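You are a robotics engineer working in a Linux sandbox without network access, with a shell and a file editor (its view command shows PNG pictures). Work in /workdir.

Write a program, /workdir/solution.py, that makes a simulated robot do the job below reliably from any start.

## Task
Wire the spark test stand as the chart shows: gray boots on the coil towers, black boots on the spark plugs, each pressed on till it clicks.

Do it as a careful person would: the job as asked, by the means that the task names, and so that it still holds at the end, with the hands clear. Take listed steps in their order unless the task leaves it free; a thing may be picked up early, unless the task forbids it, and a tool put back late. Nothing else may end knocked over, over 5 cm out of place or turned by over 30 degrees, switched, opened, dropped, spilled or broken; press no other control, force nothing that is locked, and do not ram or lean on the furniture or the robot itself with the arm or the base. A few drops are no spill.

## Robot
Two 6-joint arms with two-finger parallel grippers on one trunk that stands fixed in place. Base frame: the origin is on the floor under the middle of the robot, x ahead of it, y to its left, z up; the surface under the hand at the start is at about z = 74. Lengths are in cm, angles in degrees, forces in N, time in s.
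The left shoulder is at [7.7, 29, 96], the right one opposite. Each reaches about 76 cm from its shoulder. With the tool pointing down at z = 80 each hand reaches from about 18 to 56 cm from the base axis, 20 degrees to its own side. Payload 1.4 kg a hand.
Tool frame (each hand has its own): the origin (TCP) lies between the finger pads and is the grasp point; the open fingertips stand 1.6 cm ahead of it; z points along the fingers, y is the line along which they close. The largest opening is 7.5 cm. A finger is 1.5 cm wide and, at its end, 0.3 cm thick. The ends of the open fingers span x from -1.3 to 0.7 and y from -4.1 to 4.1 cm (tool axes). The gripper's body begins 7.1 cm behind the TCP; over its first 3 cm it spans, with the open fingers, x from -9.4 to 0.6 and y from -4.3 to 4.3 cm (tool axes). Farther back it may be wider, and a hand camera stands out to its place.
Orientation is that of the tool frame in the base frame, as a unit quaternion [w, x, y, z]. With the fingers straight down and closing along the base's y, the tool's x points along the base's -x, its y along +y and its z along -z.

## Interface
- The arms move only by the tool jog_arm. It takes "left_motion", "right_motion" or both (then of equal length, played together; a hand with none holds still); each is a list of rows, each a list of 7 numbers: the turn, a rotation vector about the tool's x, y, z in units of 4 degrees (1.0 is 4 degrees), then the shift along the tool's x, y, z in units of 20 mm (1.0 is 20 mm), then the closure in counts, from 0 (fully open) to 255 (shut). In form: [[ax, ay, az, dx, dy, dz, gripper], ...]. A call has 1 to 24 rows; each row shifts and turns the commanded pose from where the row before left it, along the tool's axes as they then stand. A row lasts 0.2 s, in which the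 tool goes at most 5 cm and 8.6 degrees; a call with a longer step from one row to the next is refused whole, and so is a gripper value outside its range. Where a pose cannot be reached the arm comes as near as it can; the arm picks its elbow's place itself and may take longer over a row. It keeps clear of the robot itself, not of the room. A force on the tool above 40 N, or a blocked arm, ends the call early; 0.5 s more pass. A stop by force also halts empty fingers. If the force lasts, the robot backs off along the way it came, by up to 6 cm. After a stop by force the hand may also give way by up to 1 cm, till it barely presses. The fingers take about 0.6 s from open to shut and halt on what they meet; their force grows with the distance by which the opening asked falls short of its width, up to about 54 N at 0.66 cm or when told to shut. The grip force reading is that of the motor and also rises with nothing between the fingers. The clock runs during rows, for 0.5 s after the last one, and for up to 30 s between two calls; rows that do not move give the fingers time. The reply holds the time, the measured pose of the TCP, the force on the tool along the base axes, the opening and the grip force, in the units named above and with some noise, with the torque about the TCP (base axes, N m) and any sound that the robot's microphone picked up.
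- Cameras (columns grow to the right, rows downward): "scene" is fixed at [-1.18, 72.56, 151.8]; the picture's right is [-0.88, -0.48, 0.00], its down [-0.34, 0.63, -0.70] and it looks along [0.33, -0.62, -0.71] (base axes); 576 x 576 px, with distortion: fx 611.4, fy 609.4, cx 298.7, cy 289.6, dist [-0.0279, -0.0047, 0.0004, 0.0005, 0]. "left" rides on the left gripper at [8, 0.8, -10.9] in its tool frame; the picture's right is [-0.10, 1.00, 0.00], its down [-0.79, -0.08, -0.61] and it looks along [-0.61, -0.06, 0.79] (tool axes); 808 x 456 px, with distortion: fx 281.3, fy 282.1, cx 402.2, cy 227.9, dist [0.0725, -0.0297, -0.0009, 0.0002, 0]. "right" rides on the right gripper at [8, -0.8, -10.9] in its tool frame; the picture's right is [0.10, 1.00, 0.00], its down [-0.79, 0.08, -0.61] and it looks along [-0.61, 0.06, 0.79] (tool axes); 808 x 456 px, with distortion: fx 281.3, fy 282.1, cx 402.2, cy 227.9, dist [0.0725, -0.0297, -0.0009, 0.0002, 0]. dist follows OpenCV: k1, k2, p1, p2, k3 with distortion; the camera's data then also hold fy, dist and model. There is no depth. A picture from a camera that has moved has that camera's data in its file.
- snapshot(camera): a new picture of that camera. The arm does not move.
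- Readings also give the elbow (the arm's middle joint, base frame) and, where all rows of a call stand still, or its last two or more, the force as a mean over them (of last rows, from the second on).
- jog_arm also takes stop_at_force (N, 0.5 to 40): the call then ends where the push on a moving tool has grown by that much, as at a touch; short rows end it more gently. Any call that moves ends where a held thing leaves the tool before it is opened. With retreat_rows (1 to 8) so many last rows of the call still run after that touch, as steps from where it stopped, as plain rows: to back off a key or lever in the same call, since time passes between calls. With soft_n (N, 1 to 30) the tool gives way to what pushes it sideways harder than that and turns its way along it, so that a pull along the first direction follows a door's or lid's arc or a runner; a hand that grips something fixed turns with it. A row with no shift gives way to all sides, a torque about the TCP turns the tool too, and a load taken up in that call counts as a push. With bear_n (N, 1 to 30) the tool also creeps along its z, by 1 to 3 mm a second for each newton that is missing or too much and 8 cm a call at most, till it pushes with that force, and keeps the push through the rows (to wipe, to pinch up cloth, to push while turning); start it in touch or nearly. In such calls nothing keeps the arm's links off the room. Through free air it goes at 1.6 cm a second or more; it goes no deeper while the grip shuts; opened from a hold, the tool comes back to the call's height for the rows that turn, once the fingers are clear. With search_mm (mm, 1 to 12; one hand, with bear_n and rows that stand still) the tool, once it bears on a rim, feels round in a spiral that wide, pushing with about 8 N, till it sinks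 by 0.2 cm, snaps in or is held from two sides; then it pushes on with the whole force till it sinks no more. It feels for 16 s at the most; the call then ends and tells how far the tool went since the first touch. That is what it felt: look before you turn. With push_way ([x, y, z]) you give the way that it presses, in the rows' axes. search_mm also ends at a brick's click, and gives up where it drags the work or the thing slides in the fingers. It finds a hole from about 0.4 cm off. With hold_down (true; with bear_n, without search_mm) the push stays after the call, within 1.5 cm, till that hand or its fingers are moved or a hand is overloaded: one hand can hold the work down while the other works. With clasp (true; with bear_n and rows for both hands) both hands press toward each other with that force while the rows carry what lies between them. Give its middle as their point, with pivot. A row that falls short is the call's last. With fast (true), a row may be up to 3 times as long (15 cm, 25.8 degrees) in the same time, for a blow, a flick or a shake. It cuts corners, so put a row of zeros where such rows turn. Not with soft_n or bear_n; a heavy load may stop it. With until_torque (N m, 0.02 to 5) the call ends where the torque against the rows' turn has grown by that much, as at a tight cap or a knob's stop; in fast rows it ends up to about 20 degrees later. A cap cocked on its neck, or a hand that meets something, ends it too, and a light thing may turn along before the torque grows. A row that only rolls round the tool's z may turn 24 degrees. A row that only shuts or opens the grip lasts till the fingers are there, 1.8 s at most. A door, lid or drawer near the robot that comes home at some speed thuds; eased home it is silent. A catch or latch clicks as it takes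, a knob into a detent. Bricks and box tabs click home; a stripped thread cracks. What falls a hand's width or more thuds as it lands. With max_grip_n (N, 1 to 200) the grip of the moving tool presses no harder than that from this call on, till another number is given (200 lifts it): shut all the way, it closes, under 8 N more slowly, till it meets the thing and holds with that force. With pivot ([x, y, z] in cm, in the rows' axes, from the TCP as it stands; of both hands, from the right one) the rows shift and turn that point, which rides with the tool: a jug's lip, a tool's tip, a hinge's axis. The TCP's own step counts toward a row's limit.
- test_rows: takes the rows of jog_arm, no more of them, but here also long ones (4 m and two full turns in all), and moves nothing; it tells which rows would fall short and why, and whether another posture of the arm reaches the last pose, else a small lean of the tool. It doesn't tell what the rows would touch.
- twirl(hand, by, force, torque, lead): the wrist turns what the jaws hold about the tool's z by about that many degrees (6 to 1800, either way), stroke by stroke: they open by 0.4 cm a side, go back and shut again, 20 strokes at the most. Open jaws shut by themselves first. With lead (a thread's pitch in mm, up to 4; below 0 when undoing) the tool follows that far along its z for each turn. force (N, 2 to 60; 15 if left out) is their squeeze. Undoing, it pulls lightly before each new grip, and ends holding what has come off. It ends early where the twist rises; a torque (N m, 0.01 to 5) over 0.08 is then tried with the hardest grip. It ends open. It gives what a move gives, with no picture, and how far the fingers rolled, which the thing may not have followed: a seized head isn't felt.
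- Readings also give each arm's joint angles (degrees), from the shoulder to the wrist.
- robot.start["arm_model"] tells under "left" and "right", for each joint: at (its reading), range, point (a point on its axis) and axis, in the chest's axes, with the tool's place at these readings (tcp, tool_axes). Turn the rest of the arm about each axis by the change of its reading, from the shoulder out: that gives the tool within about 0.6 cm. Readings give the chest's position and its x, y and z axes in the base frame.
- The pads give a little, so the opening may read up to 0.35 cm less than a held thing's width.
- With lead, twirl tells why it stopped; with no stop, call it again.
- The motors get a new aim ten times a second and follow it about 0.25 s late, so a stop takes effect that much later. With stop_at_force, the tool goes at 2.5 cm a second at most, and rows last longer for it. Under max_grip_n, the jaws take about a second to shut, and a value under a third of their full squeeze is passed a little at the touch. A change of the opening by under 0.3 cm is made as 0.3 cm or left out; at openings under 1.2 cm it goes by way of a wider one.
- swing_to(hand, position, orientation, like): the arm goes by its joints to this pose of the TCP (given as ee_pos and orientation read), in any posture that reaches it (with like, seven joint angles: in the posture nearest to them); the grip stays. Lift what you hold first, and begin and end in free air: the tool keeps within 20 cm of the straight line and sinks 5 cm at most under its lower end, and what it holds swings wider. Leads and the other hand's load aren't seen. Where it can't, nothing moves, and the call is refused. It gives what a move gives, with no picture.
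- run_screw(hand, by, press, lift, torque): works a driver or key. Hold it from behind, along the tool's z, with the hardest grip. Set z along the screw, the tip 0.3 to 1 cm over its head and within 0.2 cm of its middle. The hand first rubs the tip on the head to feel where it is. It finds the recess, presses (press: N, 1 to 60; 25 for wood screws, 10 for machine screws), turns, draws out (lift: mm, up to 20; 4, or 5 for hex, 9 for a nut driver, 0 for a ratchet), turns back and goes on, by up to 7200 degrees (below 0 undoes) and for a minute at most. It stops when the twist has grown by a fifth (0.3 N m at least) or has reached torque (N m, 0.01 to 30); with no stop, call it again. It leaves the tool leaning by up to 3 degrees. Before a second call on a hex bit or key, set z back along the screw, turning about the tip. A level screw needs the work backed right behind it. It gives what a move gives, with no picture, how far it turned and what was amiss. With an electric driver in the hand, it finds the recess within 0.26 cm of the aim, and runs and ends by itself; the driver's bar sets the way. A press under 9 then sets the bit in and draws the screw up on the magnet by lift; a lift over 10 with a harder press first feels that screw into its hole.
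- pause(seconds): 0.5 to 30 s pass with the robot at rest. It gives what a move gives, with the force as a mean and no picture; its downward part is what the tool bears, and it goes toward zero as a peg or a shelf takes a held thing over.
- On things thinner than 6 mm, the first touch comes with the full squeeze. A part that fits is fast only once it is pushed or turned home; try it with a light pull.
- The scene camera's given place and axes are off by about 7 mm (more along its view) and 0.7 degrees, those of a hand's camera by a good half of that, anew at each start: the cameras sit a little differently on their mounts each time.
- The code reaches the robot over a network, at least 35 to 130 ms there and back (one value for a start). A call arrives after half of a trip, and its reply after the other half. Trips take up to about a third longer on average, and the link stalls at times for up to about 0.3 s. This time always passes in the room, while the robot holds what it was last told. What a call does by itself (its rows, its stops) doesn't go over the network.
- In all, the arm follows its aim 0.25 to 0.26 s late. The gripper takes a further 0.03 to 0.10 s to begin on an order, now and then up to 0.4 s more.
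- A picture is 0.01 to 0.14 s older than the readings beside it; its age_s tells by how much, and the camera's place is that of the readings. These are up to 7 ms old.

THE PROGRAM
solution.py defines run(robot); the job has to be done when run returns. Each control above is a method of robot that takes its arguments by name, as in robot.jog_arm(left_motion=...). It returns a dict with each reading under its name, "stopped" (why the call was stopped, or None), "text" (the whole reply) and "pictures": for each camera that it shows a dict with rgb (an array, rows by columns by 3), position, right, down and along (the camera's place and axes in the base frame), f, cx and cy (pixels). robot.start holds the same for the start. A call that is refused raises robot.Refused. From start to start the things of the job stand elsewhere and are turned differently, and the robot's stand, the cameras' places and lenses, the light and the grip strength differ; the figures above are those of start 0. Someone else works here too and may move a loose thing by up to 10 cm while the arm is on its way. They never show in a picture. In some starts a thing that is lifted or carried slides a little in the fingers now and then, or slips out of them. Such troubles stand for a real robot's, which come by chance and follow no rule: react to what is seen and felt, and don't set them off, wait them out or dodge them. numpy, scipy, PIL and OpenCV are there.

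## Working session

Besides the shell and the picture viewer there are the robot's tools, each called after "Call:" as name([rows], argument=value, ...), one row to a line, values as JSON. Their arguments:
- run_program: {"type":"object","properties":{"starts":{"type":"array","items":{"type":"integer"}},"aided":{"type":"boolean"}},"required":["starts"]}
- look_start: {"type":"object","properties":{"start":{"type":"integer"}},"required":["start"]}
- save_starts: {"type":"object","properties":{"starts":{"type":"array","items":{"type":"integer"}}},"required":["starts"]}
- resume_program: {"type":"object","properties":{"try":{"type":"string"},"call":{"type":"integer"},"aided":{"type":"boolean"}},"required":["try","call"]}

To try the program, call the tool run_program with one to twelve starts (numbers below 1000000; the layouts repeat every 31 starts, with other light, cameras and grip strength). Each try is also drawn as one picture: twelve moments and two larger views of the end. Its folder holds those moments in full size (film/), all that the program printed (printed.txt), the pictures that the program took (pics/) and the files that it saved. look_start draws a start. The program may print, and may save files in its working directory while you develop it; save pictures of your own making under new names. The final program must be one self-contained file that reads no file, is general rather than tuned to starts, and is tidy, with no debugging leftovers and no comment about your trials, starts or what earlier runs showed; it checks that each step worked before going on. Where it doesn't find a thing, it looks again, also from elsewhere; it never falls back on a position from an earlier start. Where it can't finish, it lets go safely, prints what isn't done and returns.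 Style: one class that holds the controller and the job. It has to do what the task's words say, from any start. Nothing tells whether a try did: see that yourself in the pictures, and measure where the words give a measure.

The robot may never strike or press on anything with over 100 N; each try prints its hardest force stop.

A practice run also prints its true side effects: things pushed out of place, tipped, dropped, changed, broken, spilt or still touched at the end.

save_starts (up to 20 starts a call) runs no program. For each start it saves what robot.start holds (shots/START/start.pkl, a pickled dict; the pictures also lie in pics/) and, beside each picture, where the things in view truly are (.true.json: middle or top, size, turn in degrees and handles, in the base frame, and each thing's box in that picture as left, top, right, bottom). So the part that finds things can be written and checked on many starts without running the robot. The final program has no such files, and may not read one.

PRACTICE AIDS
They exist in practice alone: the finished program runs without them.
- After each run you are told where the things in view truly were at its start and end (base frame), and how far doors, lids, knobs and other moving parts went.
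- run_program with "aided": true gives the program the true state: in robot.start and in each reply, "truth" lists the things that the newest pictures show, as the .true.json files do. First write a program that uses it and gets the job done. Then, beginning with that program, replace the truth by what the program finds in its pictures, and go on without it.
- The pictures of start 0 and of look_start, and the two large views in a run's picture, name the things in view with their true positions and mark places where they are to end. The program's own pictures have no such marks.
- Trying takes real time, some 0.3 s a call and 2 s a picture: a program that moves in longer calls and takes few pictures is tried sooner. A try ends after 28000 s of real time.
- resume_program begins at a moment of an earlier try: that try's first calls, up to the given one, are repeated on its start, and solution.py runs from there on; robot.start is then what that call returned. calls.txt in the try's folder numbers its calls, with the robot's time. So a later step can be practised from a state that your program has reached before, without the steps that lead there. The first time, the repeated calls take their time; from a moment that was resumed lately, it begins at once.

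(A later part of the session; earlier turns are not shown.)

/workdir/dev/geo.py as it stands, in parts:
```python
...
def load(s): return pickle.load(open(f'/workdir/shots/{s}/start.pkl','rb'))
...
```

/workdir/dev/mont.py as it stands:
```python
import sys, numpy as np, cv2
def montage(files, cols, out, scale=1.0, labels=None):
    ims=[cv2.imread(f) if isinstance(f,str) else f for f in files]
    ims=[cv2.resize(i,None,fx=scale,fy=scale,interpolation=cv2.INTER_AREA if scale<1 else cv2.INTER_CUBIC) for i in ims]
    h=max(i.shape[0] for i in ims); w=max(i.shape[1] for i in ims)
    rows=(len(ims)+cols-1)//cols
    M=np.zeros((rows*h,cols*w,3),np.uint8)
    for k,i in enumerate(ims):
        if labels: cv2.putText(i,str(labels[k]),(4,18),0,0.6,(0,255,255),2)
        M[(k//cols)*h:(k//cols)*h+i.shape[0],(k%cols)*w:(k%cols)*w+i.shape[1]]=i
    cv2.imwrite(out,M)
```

Call:
run_program(starts=[1])

```text
start 1: the program ran to its end; ended at 39 s after 43 calls; force stops 0; side effects: none; picture: runs/004_start1/film.png
truly, at the start (base frame, cm): red ignition lead middle [38.1, 23.1, 74.5]; gray boot middle [34.6, 13.7, 75.0], turned 18.0 degrees; black boot middle [38.9, 12.6, 74.9], turned 98.0 degrees; red ignition lead middle [38.6, -36.0, 74.5]; gray boot middle [32.9, -28.1, 75.0], turned 51.0 degrees; black boot middle [36.5, -25.5, 74.9], turned 58.0 degrees; red ignition lead middle [47.1, 30.9, 74.5]; gray boot middle [42.9, 21.7, 75.0], turned 14.0 degrees; black boot middle [47.2, 20.3, 74.9], turned 95.0 degrees; red ignition lead middle [46.8, -44.2, 74.5]; gray boot middle [41.9, -35.4, 75.0], turned -168.0 degrees; black boot middle [46.0, -33.7, 74.9], turned 35.0 degrees; red ignition lead middle [63.7, 14.8, 75.0]; gray boot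 middle [58.9, 6.7, 75.1], turned 1.0 degrees; black boot middle [62.6, 4.2, 74.9], turned 17.0 degrees; red ignition lead middle [59.1, -28.8, 74.5]
truly, at the end (base frame, cm): red ignition lead middle [38.1, 23.1, 74.5]; gray boot middle [34.6, 13.7, 75.0], turned 18.0 degrees; black boot middle [38.9, 12.6, 74.9], turned 98.0 degrees; red ignition lead middle [38.6, -36.0, 74.5]; gray boot middle [32.9, -28.1, 75.0], turned 51.0 degrees; black boot middle [36.5, -25.5, 74.9], turned 58.0 degrees; red ignition lead middle [47.1, 30.9, 74.5]; gray boot middle [42.9, 21.7, 75.0], turned 14.0 degrees; black boot middle [47.2, 20.3, 74.9], turned 95.0 degrees; red ignition lead middle [46.8, -44.2, 74.5]; gray boot middle [41.9, -35.4, 75.0], turned -168.0 degrees; black boot middle [46.0, -33.7, 74.9], turned 35.0 degrees; red ignition lead middle [63.7, 14.8, 75.0]; gray boot middle [58.9, 6.7, 75.1], turned 1.0 degrees; black boot middle [62.6, 4.2, 74.9], turned 17.0 degrees; red ignition lead middle [59.1, -28.8, 74.5]
 [-0.3, -0.4, 0.3] gap 1.89 0.0 q [36.6, 23.8, 0.0, 108.0, 43.1, 93.0, 36.6] None ["left joints allow a turn about the tool's z of: [160.0, -80.0]"] []
t=22.1 left at [31.88  8.63 83.94] err [-4.12  8.63 -0.06] rot [-0.6 -5.8  0.1] F [1.1, 0.6, -0.4] gap 0.0 40.5 q [36.6, 23.8, 0.0, 108.0, 43.1, 93.0, 36.6] None ["left joints allow a turn about the tool's z of: [160.0, -80.0]"] []
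t=25.2 left at [24.44 38.65 96.78] err [-5.56  8.65 -1.22] rot [-0.3 -5.8  0.3] F [-1.1, -1.8, 0.4] gap 7.5 0.2 q [-22.6, -11.0, 0.0, 116.5, 69.2, 87.4, -22.1] None ["left joints allow a turn about the tool's z of: [100.0, -150.0]"] []
t=28.2 right at [ 37.96 -14.99  98.2 ] err [-0.04  0.01  0.2 ] rot [0.5 0.  0.2] F [-3.4, -2.1, -2.2] gap 7.5 0.0 q [22.3, 27.5, 0.0, 69.8, 82.5, 89.7, 22.2] None ["right joints allow a turn about the tool's z of: [90.0, -140.0]"] []
t=30.0 right at [ 33.89 -14.9   87.93] err [-0.11  0.1  -0.07] rot [0.2 0.3 0.2] F [3.3, 0.9, -0.2] gap 7.5 0.1 q [24.9, 22.3, 0.0, 101.2, 56.8, 89.7, 24.8] None ["right joints allow a turn about the tool's z of: [90.0, -150.0]"] []
t=31.4 right at [ 33.9  -15.    82.15] err [-0.1   0.    0.15] rot [0.3 0.1 0. ] F [-0.3, -0.7, 1.8] gap 7.5 0.0 q [24.8, 27.4, 0.0, 108.1, 44.5, 89.7, 24.8] None ["right joints allow a turn about the tool's z of: [90.0, -150.0]"] []
t=33.9 right at [ 39.94 -25.95  87.83] err [-0.06  0.05 -0.17] rot [-0.1  0.2 -0.2] F [5.2, 1.8, 0.0] gap 7.5 0.0 q [11.0, 26.6, 0.0, 95.0, 58.6, 90.0, -33.8] None ["right joints allow a turn about the tool's z of: [160.0, -80.0]"] []
t=35.9 right at [ 44.81 -31.93  86.03] err [-0.19  0.07  0.03] rot [-0.2  0.3 -0.3] F [-3.8, -0.7, 0.5] gap 7.5 0.0 q [3.5, 31.9, 0.0, 91.2, 57.1, 90.2, -76.2] None ["right joints allow a turn about the tool's z of: [200.0, -40.0]"] []
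t=36.9 right at [ 44.91 -31.91  86.07] err [-0.09  0.09  0.07] rot [-0.1  0.2  0. ] F [-3.7, -0.8, -0.2] gap 3.7 0.1 q [3.6, 32.0, 0.0, 91.0, 57.1, 90.1, -76.5] None ["right joints allow a turn about the tool's z of: [200.0, -40.0]"] []
t=37.9 right at [ 44.91 -31.91  86.03] err [-0.09  0.09  0.03] rot [-0.1  0.2  0. ] F [0.4, 1.2, 0.6] gap 1.89 0.0 q [3.5, 32.0, 0.0, 91.1, 57.0, 90.1, -76.4] None ["right joints allow a turn about the tool's z of: [200.0, -40.0]"] []
t=38.9 right at [ 44.91 -31.92  86.04] err [-0.09  0.08  0.04] rot [-0.1  0.2  0. ] F [-0.2, 0.1, 0.4] gap 0.0 40.4 q [3.5, 31.9, 0.0, 91.1, 57.0, 90.1, -76.4] None ["right joints allow a turn about the tool's z of: [200.0, -40.0]"] []
```

```bash
cd /workdir && ls runs/004_start1 runs/004_start1/* | head -90; cut -c1-330 runs/004_start1/printed.txt | head -60; cat runs/004_start1/calls.txt | head -20 | cut -c1-200
```

```text
runs/004_start1/calls.txt
runs/004_start1/film.png
runs/004_start1/printed.txt
runs/004_start1/snap000_left.pkl
runs/004_start1/snap001_left.pkl
runs/004_start1/snap002_left.pkl
runs/004_start1/snap003_left.pkl
runs/004_start1/snap004_left.pkl
runs/004_start1/snap005_left.pkl
runs/004_start1/snap006_left.pkl
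runs/004_start1/snap007_left.pkl
runs/004_start1/snap008_left.pkl
runs/004_start1/snap009_left.pkl
runs/004_start1/snap010_left.pkl
runs/004_start1/snap011_left.pkl
runs/004_start1/snap012_scene.pkl
runs/004_start1/snap013_right.pkl
runs/004_start1/snap014_right.pkl
runs/004_start1/snap015_right.pkl
runs/004_start1/snap016_right.pkl
runs/004_start1/snap017_right.pkl
runs/004_start1/snap018_right.pkl
runs/004_start1/snap019_right.pkl
runs/004_start1/snap020_right.pkl
runs/004_start1/solution.py

runs/004_start1:
calls.txt
film
film.png
pics
printed.txt
snap000_left.pkl
snap001_left.pkl
snap002_left.pkl
snap003_left.pkl
snap004_left.pkl
snap005_left.pkl
snap006_left.pkl
snap007_left.pkl
snap008_left.pkl
snap009_left.pkl
snap010_left.pkl
snap011_left.pkl
snap012_scene.pkl
snap013_right.pkl
snap014_right.pkl
snap015_right.pkl
snap016_right.pkl
snap017_right.pkl
snap018_right.pkl
snap019_right.pkl
snap020_right.pkl
solution.py

runs/004_start1/film:
00_0s.png
01_6s.png
02_6s.png
03_11s.png
04_19s.png
05_22s.png
06_22s.png
07_28s.png
08_34s.png
09_39s.png
10_39s.png
11_39s.png

runs/004_start1/pics:
000_left.json
000_left.png
000_right.json
000_right.png
000_scene.json
000_scene.png
003_left.json
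003_left.png
005_left.json
005_left.png
008_left.json
008_left.png
010_left.json
010_left.png
012_left.json
012_left.png
015_left.json
015_left.png
017_left.json
017_left.png
/workdir/runs/004_start1 ['.link', 'solution.py', 'printed.txt', 'pics'] True
t=2.0 right at [ 28.05 -41.96 100.92] err [ 0.05  0.04 -0.08] rot [-0.1  0.1 -0.2] F [-4.1, 2.1, -2.6] gap 7.5 0.0 q [-24.3, 4.2, 0.0, 93.5, 82.3, 90.1, -24.1] None ["right joints allow a turn about the tool's z of: [150.0, -90.0]"] []
t: 2.0
left_ee_pos: [27.27, 2.44, 101.03]
left_orientation: [0.001, 0.001, 1.0, 0.0]
left_force: [-0.8, 0.6, -0.2]
left_moment: [-0.01, -0.03, 0.01]
left_finger_gap: 7.5
left_gripper_force: 0.0
left_joint angles: [47.1, 24.4, 0.0, 67.9, 87.7, 90.1, 47.0]
left_elbow: [14.79, 20.5, 120.01]
right_ee_pos: [28.05, -41.96, 100.92]
right_orientation: [-0.001, 0.002, 1.0, -0.001]
right_force: [-4.1, 2.1, -2.6]
right_moment: [0.03, 0.0, -0.05]
right_finger_gap: 7.5
right_gripper_force: 0.0
right_joint angles: [-24.3, 4.2, 0.0, 93.5, 82.3, 90.1, -24.1]
right_elbow: [9.61, -31.6, 122.3]
right joints allow a turn about the tool's z of: [150.0, -90.0]
chest position: [0.0, 0.0, 95.99]
chest axes: [[1.0, 0.0, 0.0], [0.0, 1.0, 0.0], [0.0, 0.0, 1.0]]
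dict_keys(['stopped', 'text', 't', 'left_ee_pos', 'left_orientation', 'left_force', 'left_moment', 'left_finger_gap', 'left_gripper_force', 'left_joint angles', 'left_elbow', 'right_ee_pos', 'right_orientation', 'right_force', 'right_moment', 'right_finger_gap', 'right_gripper_force', 'right_joint angles', 'right_elbow', "right 
t=3.4 left at [35.07  4.51 98.72] err [-2.93 -0.49  0.72] rot [-0.2 -0.5  0.1] F [-3.9, 2.8, -1.0] gap 7.5 0.2 q [37.3, 35.2, 0.0, 56.6, 87.8, 90.1, 37.4] None ['left hand out of reach, approached as far as the arm can: row 4 (row 4: joint 4 at its end (1 is at the shoulder); short by 2.9 cm and 0.0 degrees)', "left joints allow
t=4.2 left at [35.04  2.65 98.09] err [-2.96  8.65  3.09] rot [-0.3 -0.3 -0.1] F [-6.6, 6.6, -3.4] gap 7.5 0.1 q [39.3, 38.3, 0.0, 53.0, 88.2, 90.1, 39.2] None ['left hand out of reach, approached as far as the arm can: row 1 (row 1: joint 4 at its end (1 is at the shoulder); short by 1.0 cm and 0.0 degrees)', "left joints allow
t=5.8 left at [31.43  2.76 90.87] err [-2.57  8.76  2.87] rot [-0.2 -0.3 -0.1] F [3.0, -2.5, 0.6] gap 7.5 0.0 q [42.4, 30.4, 0.0, 82.2, 67.1, 90.0, 42.3] None ["left joints allow a turn about the tool's z of: [170.0, -70.0]"] []
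t=7.4 left at [31.32 10.53 86.97] err [-2.68  8.53  2.97] rot [-0.3 -0.6  0.2] F [-2.2, 2.9, 0.1] gap 7.5 0.1 q [33.2, 21.9, 0.0, 103.9, 53.5, 90.0, 33.4] None ["left joints allow a turn about the tool's z of: [160.0, -80.0]"] []
t=9.1 left at [30.32 10.53 83.87] err [-2.68  8.53  2.87] rot [-0.5 -0.2  0.3] F [2.0, -1.6, -0.4] gap 7.5 0.0 q [38.6, 13.2, 0.0, 122.6, 32.0, 99.1, 37.9] None ["left joints allow a turn about the tool's z of: [160.0, -80.0]"] []
t=10.9 left at [39.96 10.74 92.84] err [-5.04  8.74  0.84] rot [-0.4 -6.1  0.3] F [-4.0, 1.6, -0.7] gap 7.5 0.1 q [25.1, 45.9, 0.0, 54.4, 87.6, 85.8, 25.1] None ['left hand out of reach, approached as far as the arm can: row 6 (row 6: joint 4 at its end (1 is at the shoulder); short by 2.8 cm and 5.0 degrees)', "left joints allo
t=13.3 left at [35.32 22.59 88.13] err [-4.68  8.59  0.13] rot [-0.6 -5.7  0.1] F [3.2, -2.5, 0.4] gap 7.5 0.1 q [18.6, 13.8, 0.0, 111.5, 49.2, 91.3, -26.3] None ["left joints allow a turn about the tool's z of: [90.0, -150.0]"] []
t=15.4 left at [39.51 26.49 86.61] err [-4.49  8.49  0.61] rot [-0.7 -6.   0.2] F [2.4, -1.1, -0.4] gap 7.5 0.0 q [13.2, 17.1, 0.0, 111.5, 45.4, 90.7, -66.7] None ["left joints allow a turn about the tool's z of: [50.0, -190.0]"] []
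t=18.8 left at [31.87  8.61 83.94] err [-4.13  8.61 -0.06] rot [-0.6 -5.8  0.1] F [0.7, -0.3, 0.6] gap 7.5 0.1 q [36.6, 23.8, 0.0, 108.0, 43.1, 93.0, 36.7] None ["left joints allow a turn about the tool's z of: [160.0, -80.0]"] []
taken
dict_keys(['stopped', 'text', 'taken', 'pictures'])
t=20.0 left at [31.87  8.62 83.94] err [-4.13  8.62 -0.06] rot [-0.6 -5.8  0.1] F [0.8, -0.4, 0.1] gap 3.7 0.0 q [36.6, 23.8, 0.0, 108.0, 43.1, 93.0, 36.6] None ["left joints allow a turn about the tool's z of: [160.0, -80.0]"] []
t=21.1 left at [31.88  8.62 83.94] err [-4.12  8.62 -0.06] rot [-0.6 -5.8  0.1] F [-0.3, -0.4, 0.3] gap 1.89 0.0 q [36.6, 23.8, 0.0, 108.0, 43.1, 93.0, 36.6] None ["left joints allow a turn about the tool's z of: [160.0, -80.0]"] []
t=22.1 left at [31.88  8.63 83.94] err [-4.12  8.63 -0.06] rot [-0.6 -5.8  0.1] F [1.1, 0.6, -0.4] gap 0.0 40.5 q [36.6, 23.8, 0.0, 108.0, 43.1, 93.0, 36.6] None ["left joints allow a turn about the tool's z of: [160.0, -80.0]"] []
t=25.2 left at [24.44 38.65 96.78] err [-5.56  8.65 -1.22] rot [-0.3 -5.8  0.3] F [-1.1, -1.8, 0.4] gap 7.5 0.2 q [-22.6, -11.0, 0.0, 116.5, 69.2, 87.4, -22.1] None ["left joints allow a turn about the tool's z of: [100.0, -150.0]"] []
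t=28.2 right at [ 37.96 -14.99  98.2 ] err [-0.04  0.01  0.2 ] rot [0.5 0.  0.2] F [-3.4, -2.1, -2.2] gap 7.5 0.0 q [22.3, 27.5, 0.0, 69.8, 82.5, 89.7, 22.2] None ["right joints allow a turn about the tool's z of: [90.0, -140.0]"] []
t=30.0 right at [ 33.89 -14.9   87.93] err [-0.11  0.1  -0.07] rot [0.2 0.3 0.2] F [3.3, 0.9, -0.2] gap 7.5 0.1 q [24.9, 22.3, 0.0, 101.2, 56.8, 89.7, 24.8] None ["right joints allow a turn about the tool's z of: [90.0, -150.0]"] []
t=31.4 right at [ 33.9  -15.    82.15] err [-0.1   0.    0.15] rot [0.3 0.1 0. ] F [-0.3, -0.7, 1.8] gap 7.5 0.0 q [24.8, 27.4, 0.0, 108.1, 44.5, 89.7, 24.8] None ["right joints allow a turn about the tool's z of: [90.0, -150.0]"] []
t=33.9 right at [ 39.94 -25.95  87.83] err [-0.06  0.05 -0.17] rot [-0.1  0.2 -0.2] F [5.2, 1.8, 0.0] gap 7.5 0.0 q [11.0, 26.6, 0.0, 95.0, 58.6, 90.0, -33.8] None ["right joints allow a turn about the tool's z of: [160.0, -80.0]"] []
t=35.9 right at [ 44.81 -31.93  86.03] err [-0.19  0.07  0.03] rot [-0.2  0.3 -0.3] F [-3.8, -0.7, 0.5] gap 7.5 0.0 q [3.5, 31.9, 0.0, 91.2, 57.1, 90.2, -76.2] None ["right joints allow a turn about the tool's z of: [200.0, -40.0]"] []
t=36.9 right at [ 44.91 -31.91  86.07] err [-0.09  0.09  0.07] rot [-0.1  0.2  0. ] F [-3.7, -0.8, -0.2] gap 3.7 0.1 q [3.6, 32.0, 0.0, 91.0, 57.1, 90.1, -76.5] None ["right joints allow a turn about the tool's z of: [200.0, -40.0]"] []
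t=37.9 right at [ 44.91 -31.91  86.03] err [-0.09  0.09  0.03] rot [-0.1  0.2  0. ] F [0.4, 1.2, 0.6] gap 1.89 0.0 q [3.5, 32.0, 0.0, 91.1, 57.0, 90.1, -76.4] None ["right joints allow a turn about the tool's z of: [200.0, -40.0]"] []
t=38.9 right at [ 44.91 -31.92  86.04] err [-0.09  0.08  0.04] rot [-0.1  0.2  0. ] F [-0.2, 0.1, 0.4] gap 0.0 40.4 q [3.5, 31.9, 0.0, 91.1, 57.0, 90.1, -76.4] None ["right joints allow a turn about the tool's z of: [200.0, -40.0]"] []
1 2.0 s jog_arm
2 3.4 s jog_arm
3 3.4 s snapshot
4 4.2 s jog_arm
5 4.2 s snapshot
6 5.8 s jog_arm
7 5.9 s snapshot
8 7.4 s jog_arm
9 7.5 s snapshot
10 9.1 s jog_arm
11 9.1 s snapshot
12 10.9 s jog_arm
13 11.0 s snapshot
14 13.3 s jog_arm
15 13.4 s snapshot
16 15.4 s jog_arm
17 15.4 s snapshot
18 18.8 s jog_arm
19 18.9 s snapshot
20 20.0 s jog_arm
```

View /workdir/runs/004_start1/film.png

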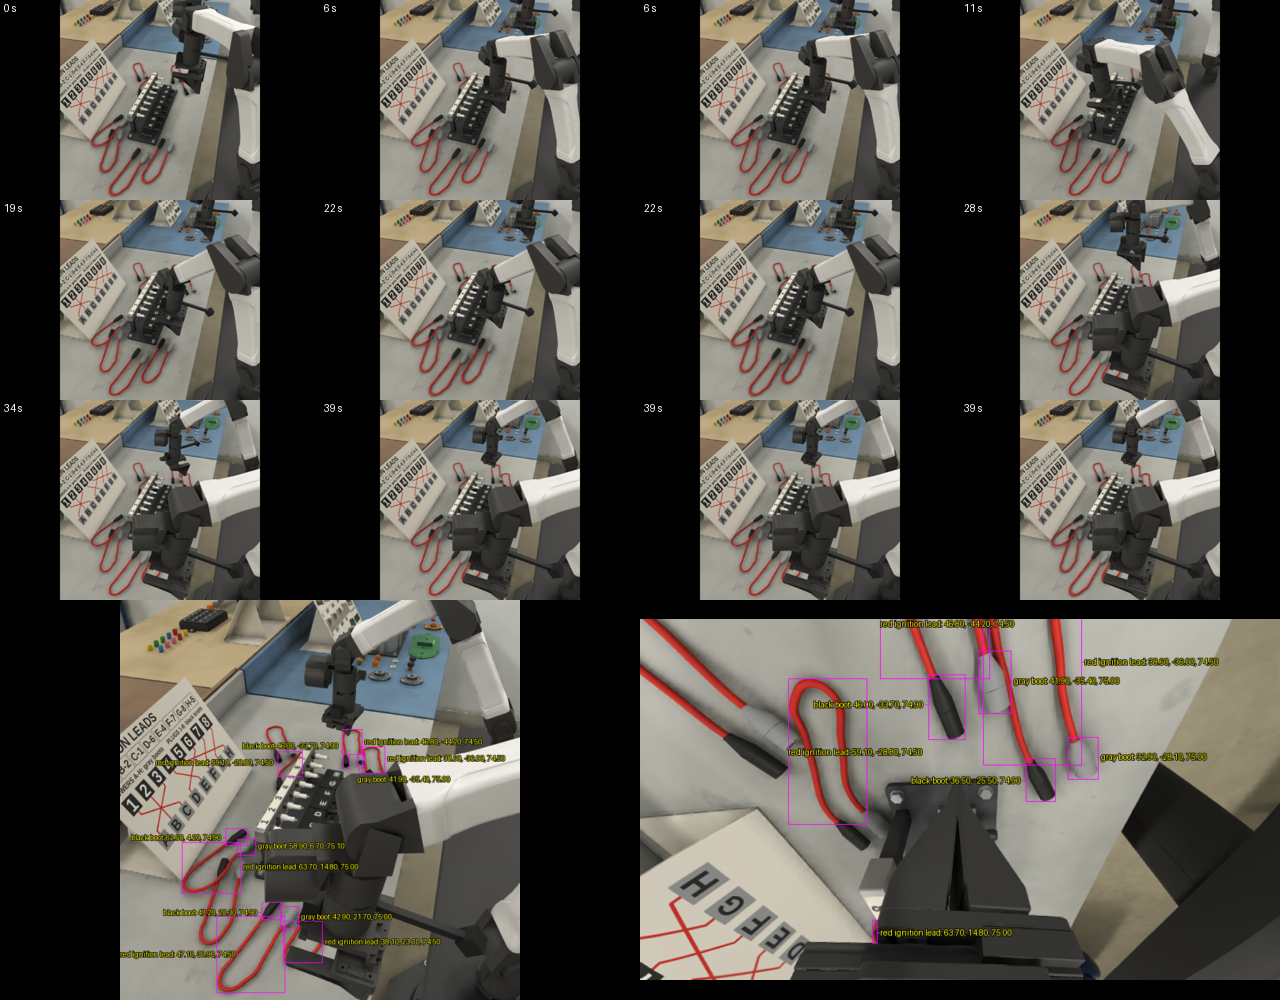

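```bash
cd /workdir && cat > dev/view.py <<'EOF'
import sys,glob,pickle
sys.path.insert(0,'/workdir/dev')
from mont import *
def pic(f):
    r=pickle.load(open(f,'rb')); return list(r['pictures'].values())[0]
def img(f): return cv2.cvtColor(pic(f)['rgb'],cv2.COLOR_RGB2BGR)
if __name__=='__main__':
    run=glob.glob(f'/workdir/runs/{sys.argv[1]}*')[0]
    ids=[int(a) for a in sys.argv[2].split(',')]
    fs=[glob.glob(f'{run}/snap{i:03d}*')[0] for i in ids]
    montage([img(f) for f in fs],int(sys.argv[3]) if len(sys.argv)>3 else 2,'/workdir/dev/z.png',float(sys.argv[4]) if len(sys.argv)>4 else 1,ids)
EOF
python3 dev/view.py 004 2,4,5,7,8,10,14,15
```

```text
(no output)
```

View /workdir/dev/z.png

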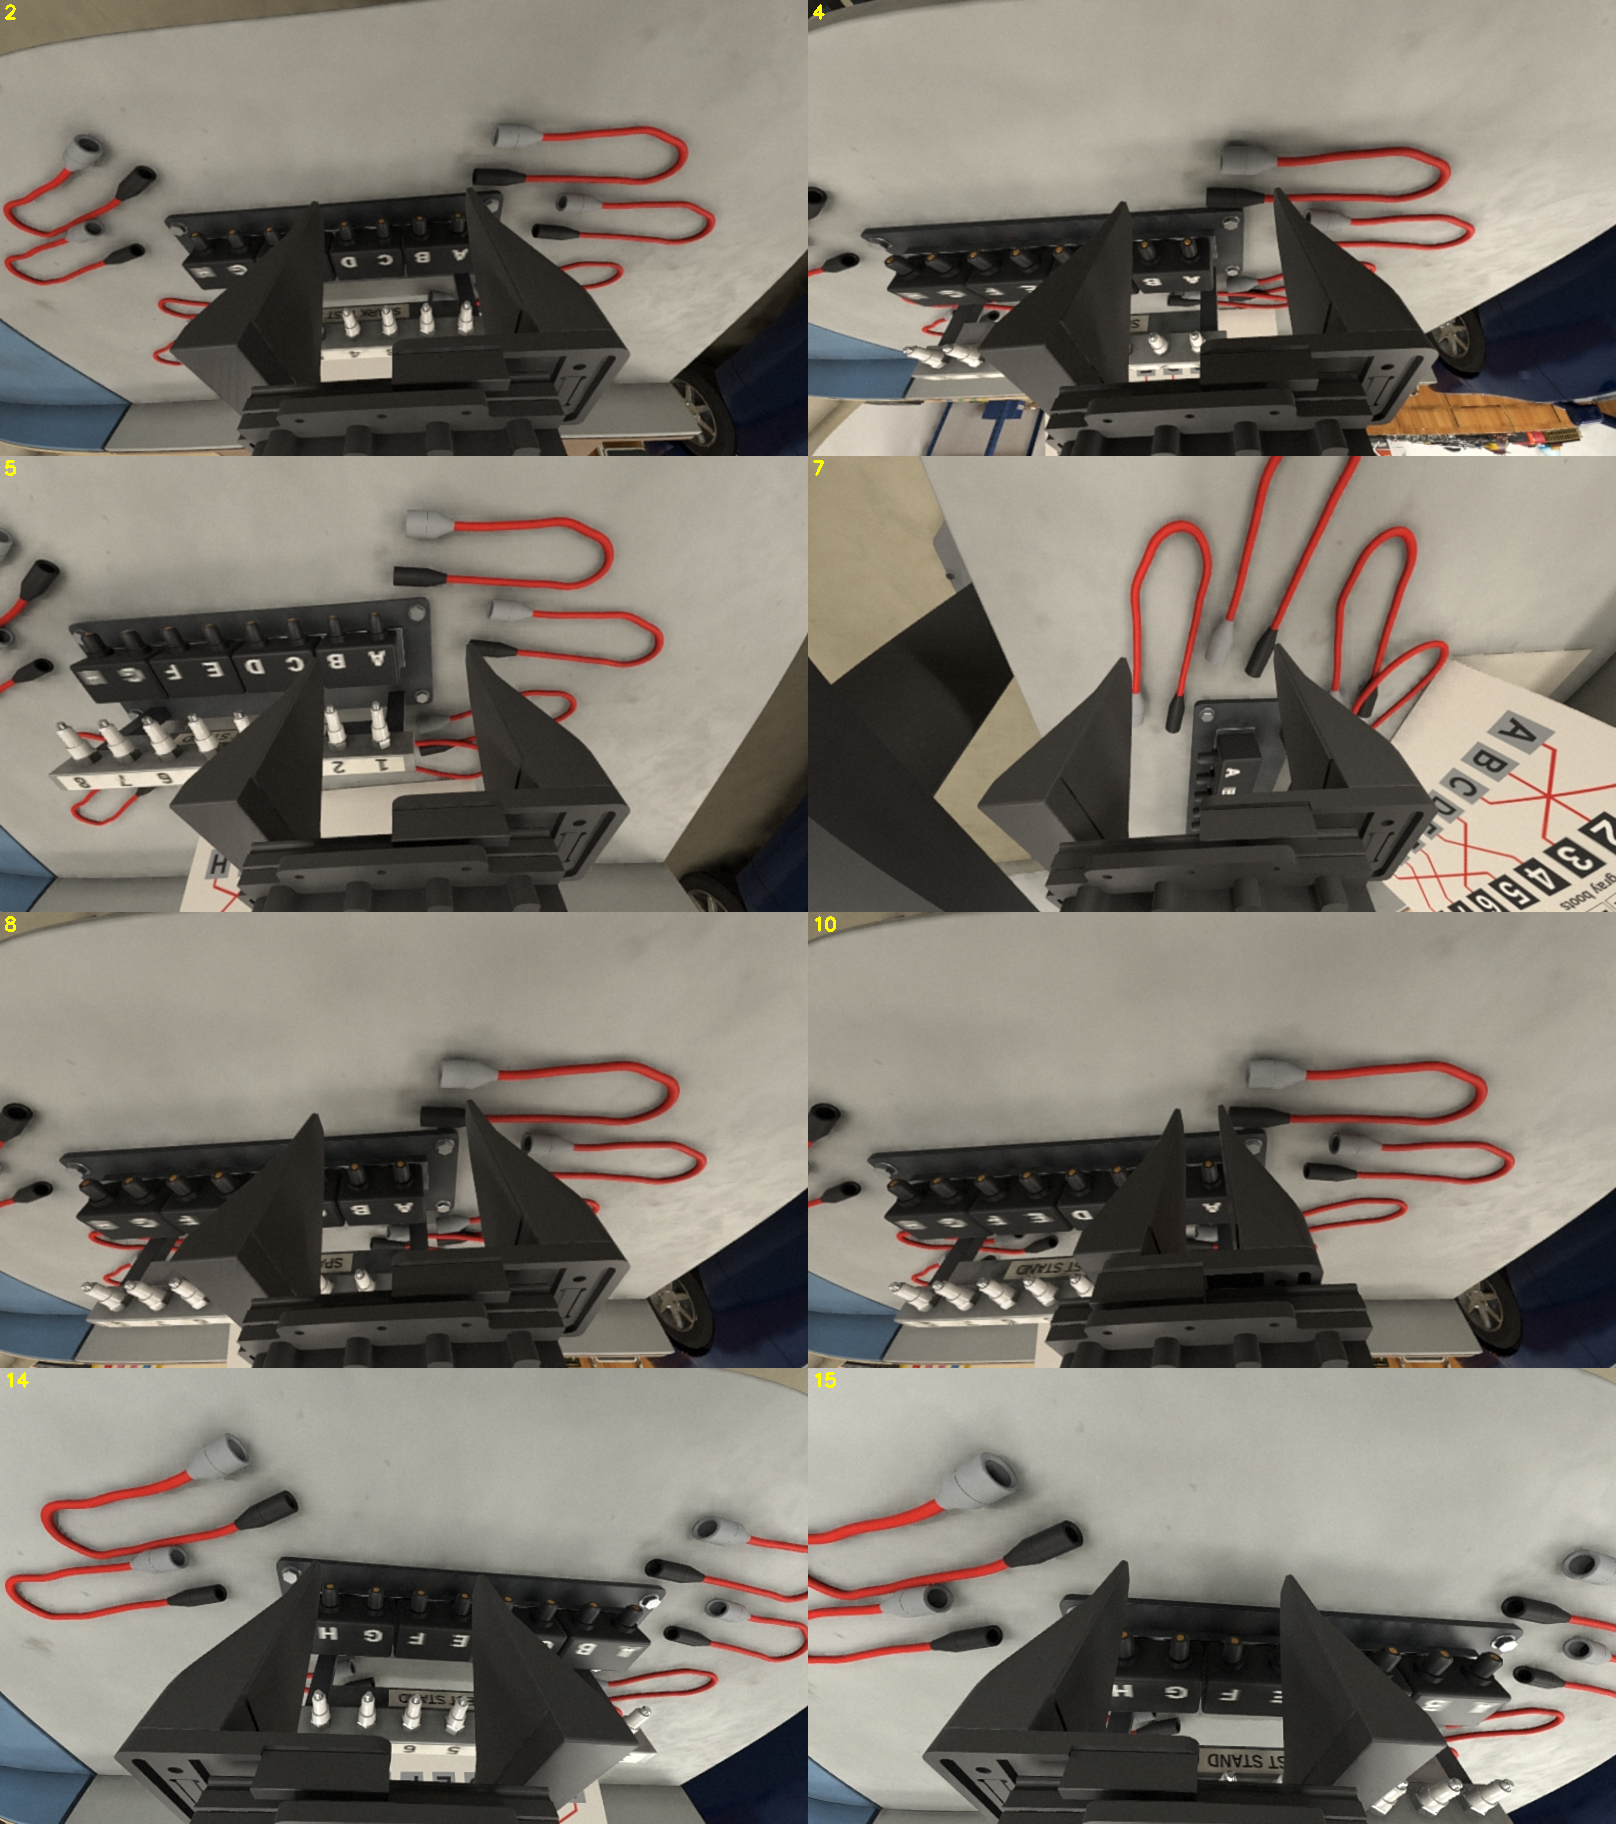

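```bash
cd /workdir && cat > dev/zoom.py <<'EOF'
import sys,glob
sys.path.insert(0,'/workdir/dev')
from view import *
def zoom(im,x0,y0,x1,y1,s,gamma=1.0,grid=20):
    c=im[y0:y1,x0:x1]
    c=(255*(c/255.)**gamma).astype(np.uint8)
    c=cv2.resize(c,None,fx=s,fy=s,interpolation=cv2.INTER_CUBIC)
    if grid:
        for x in range((x0//grid+1)*grid,x1,grid):
            X=int((x-x0+.5)*s); cv2.line(c,(X,0),(X,8),(0,255,255),1); cv2.putText(c,str(x),(X-12,20),0,0.35,(0,255,255),1)
        for y in range((y0//grid+1)*grid,y1,grid):
            Y=int((y-y0+.5)*s); cv2.line(c,(0,Y),(8,Y),(0,255,255),1); cv2.putText(c,str(y),(10,Y+4),0,0.35,(0,255,255),1)
    return c
def sn(run,i): return glob.glob(f'/workdir/runs/{run}*/snap{i:03d}*')[0]
EOF
python3 -c "
import sys; sys.path.insert(0,'dev')
from zoom import *
montage([zoom(img(sn('004',5)),40,130,450,345,4,0.6),zoom(img(sn('004',14)),265,175,675,400,4,0.6)],1,'dev/z.png')
"
```

```text
(no output)
```

View /workdir/dev/z.png

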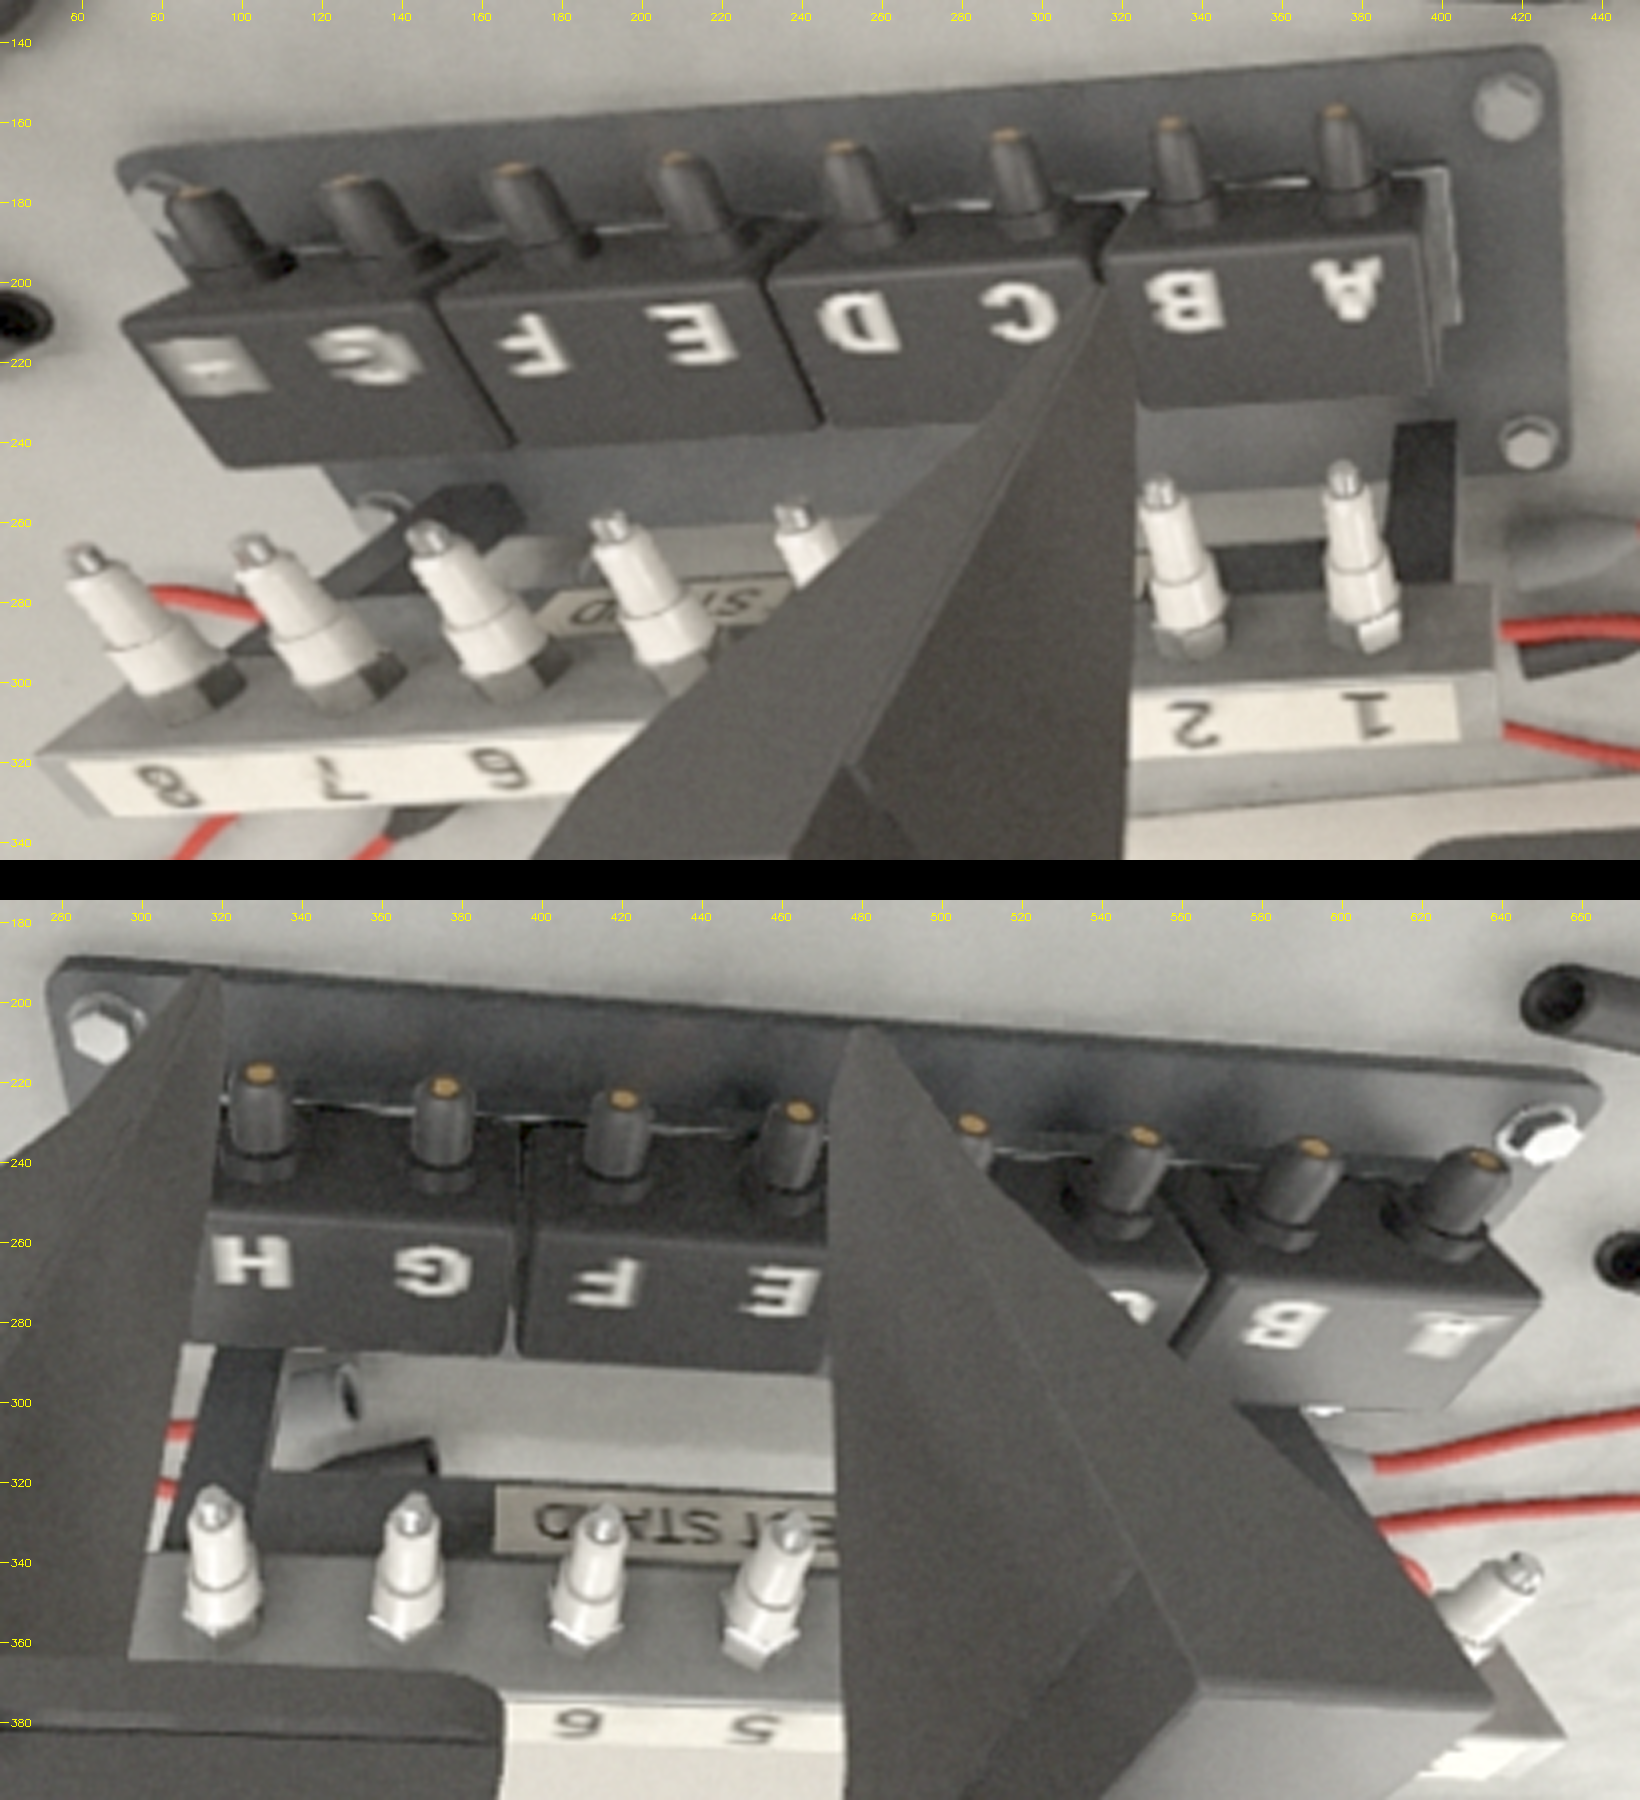

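```bash
cd /workdir && python3 -c "
import sys; sys.path.insert(0,'dev')
from zoom import *
montage([zoom(img(sn('004',10)),50,200,460,420,4,0.6),zoom(img(sn('004',2)),140,175,550,400,4,0.6)],1,'dev/z.png')
"
```

```text
(no output)
```

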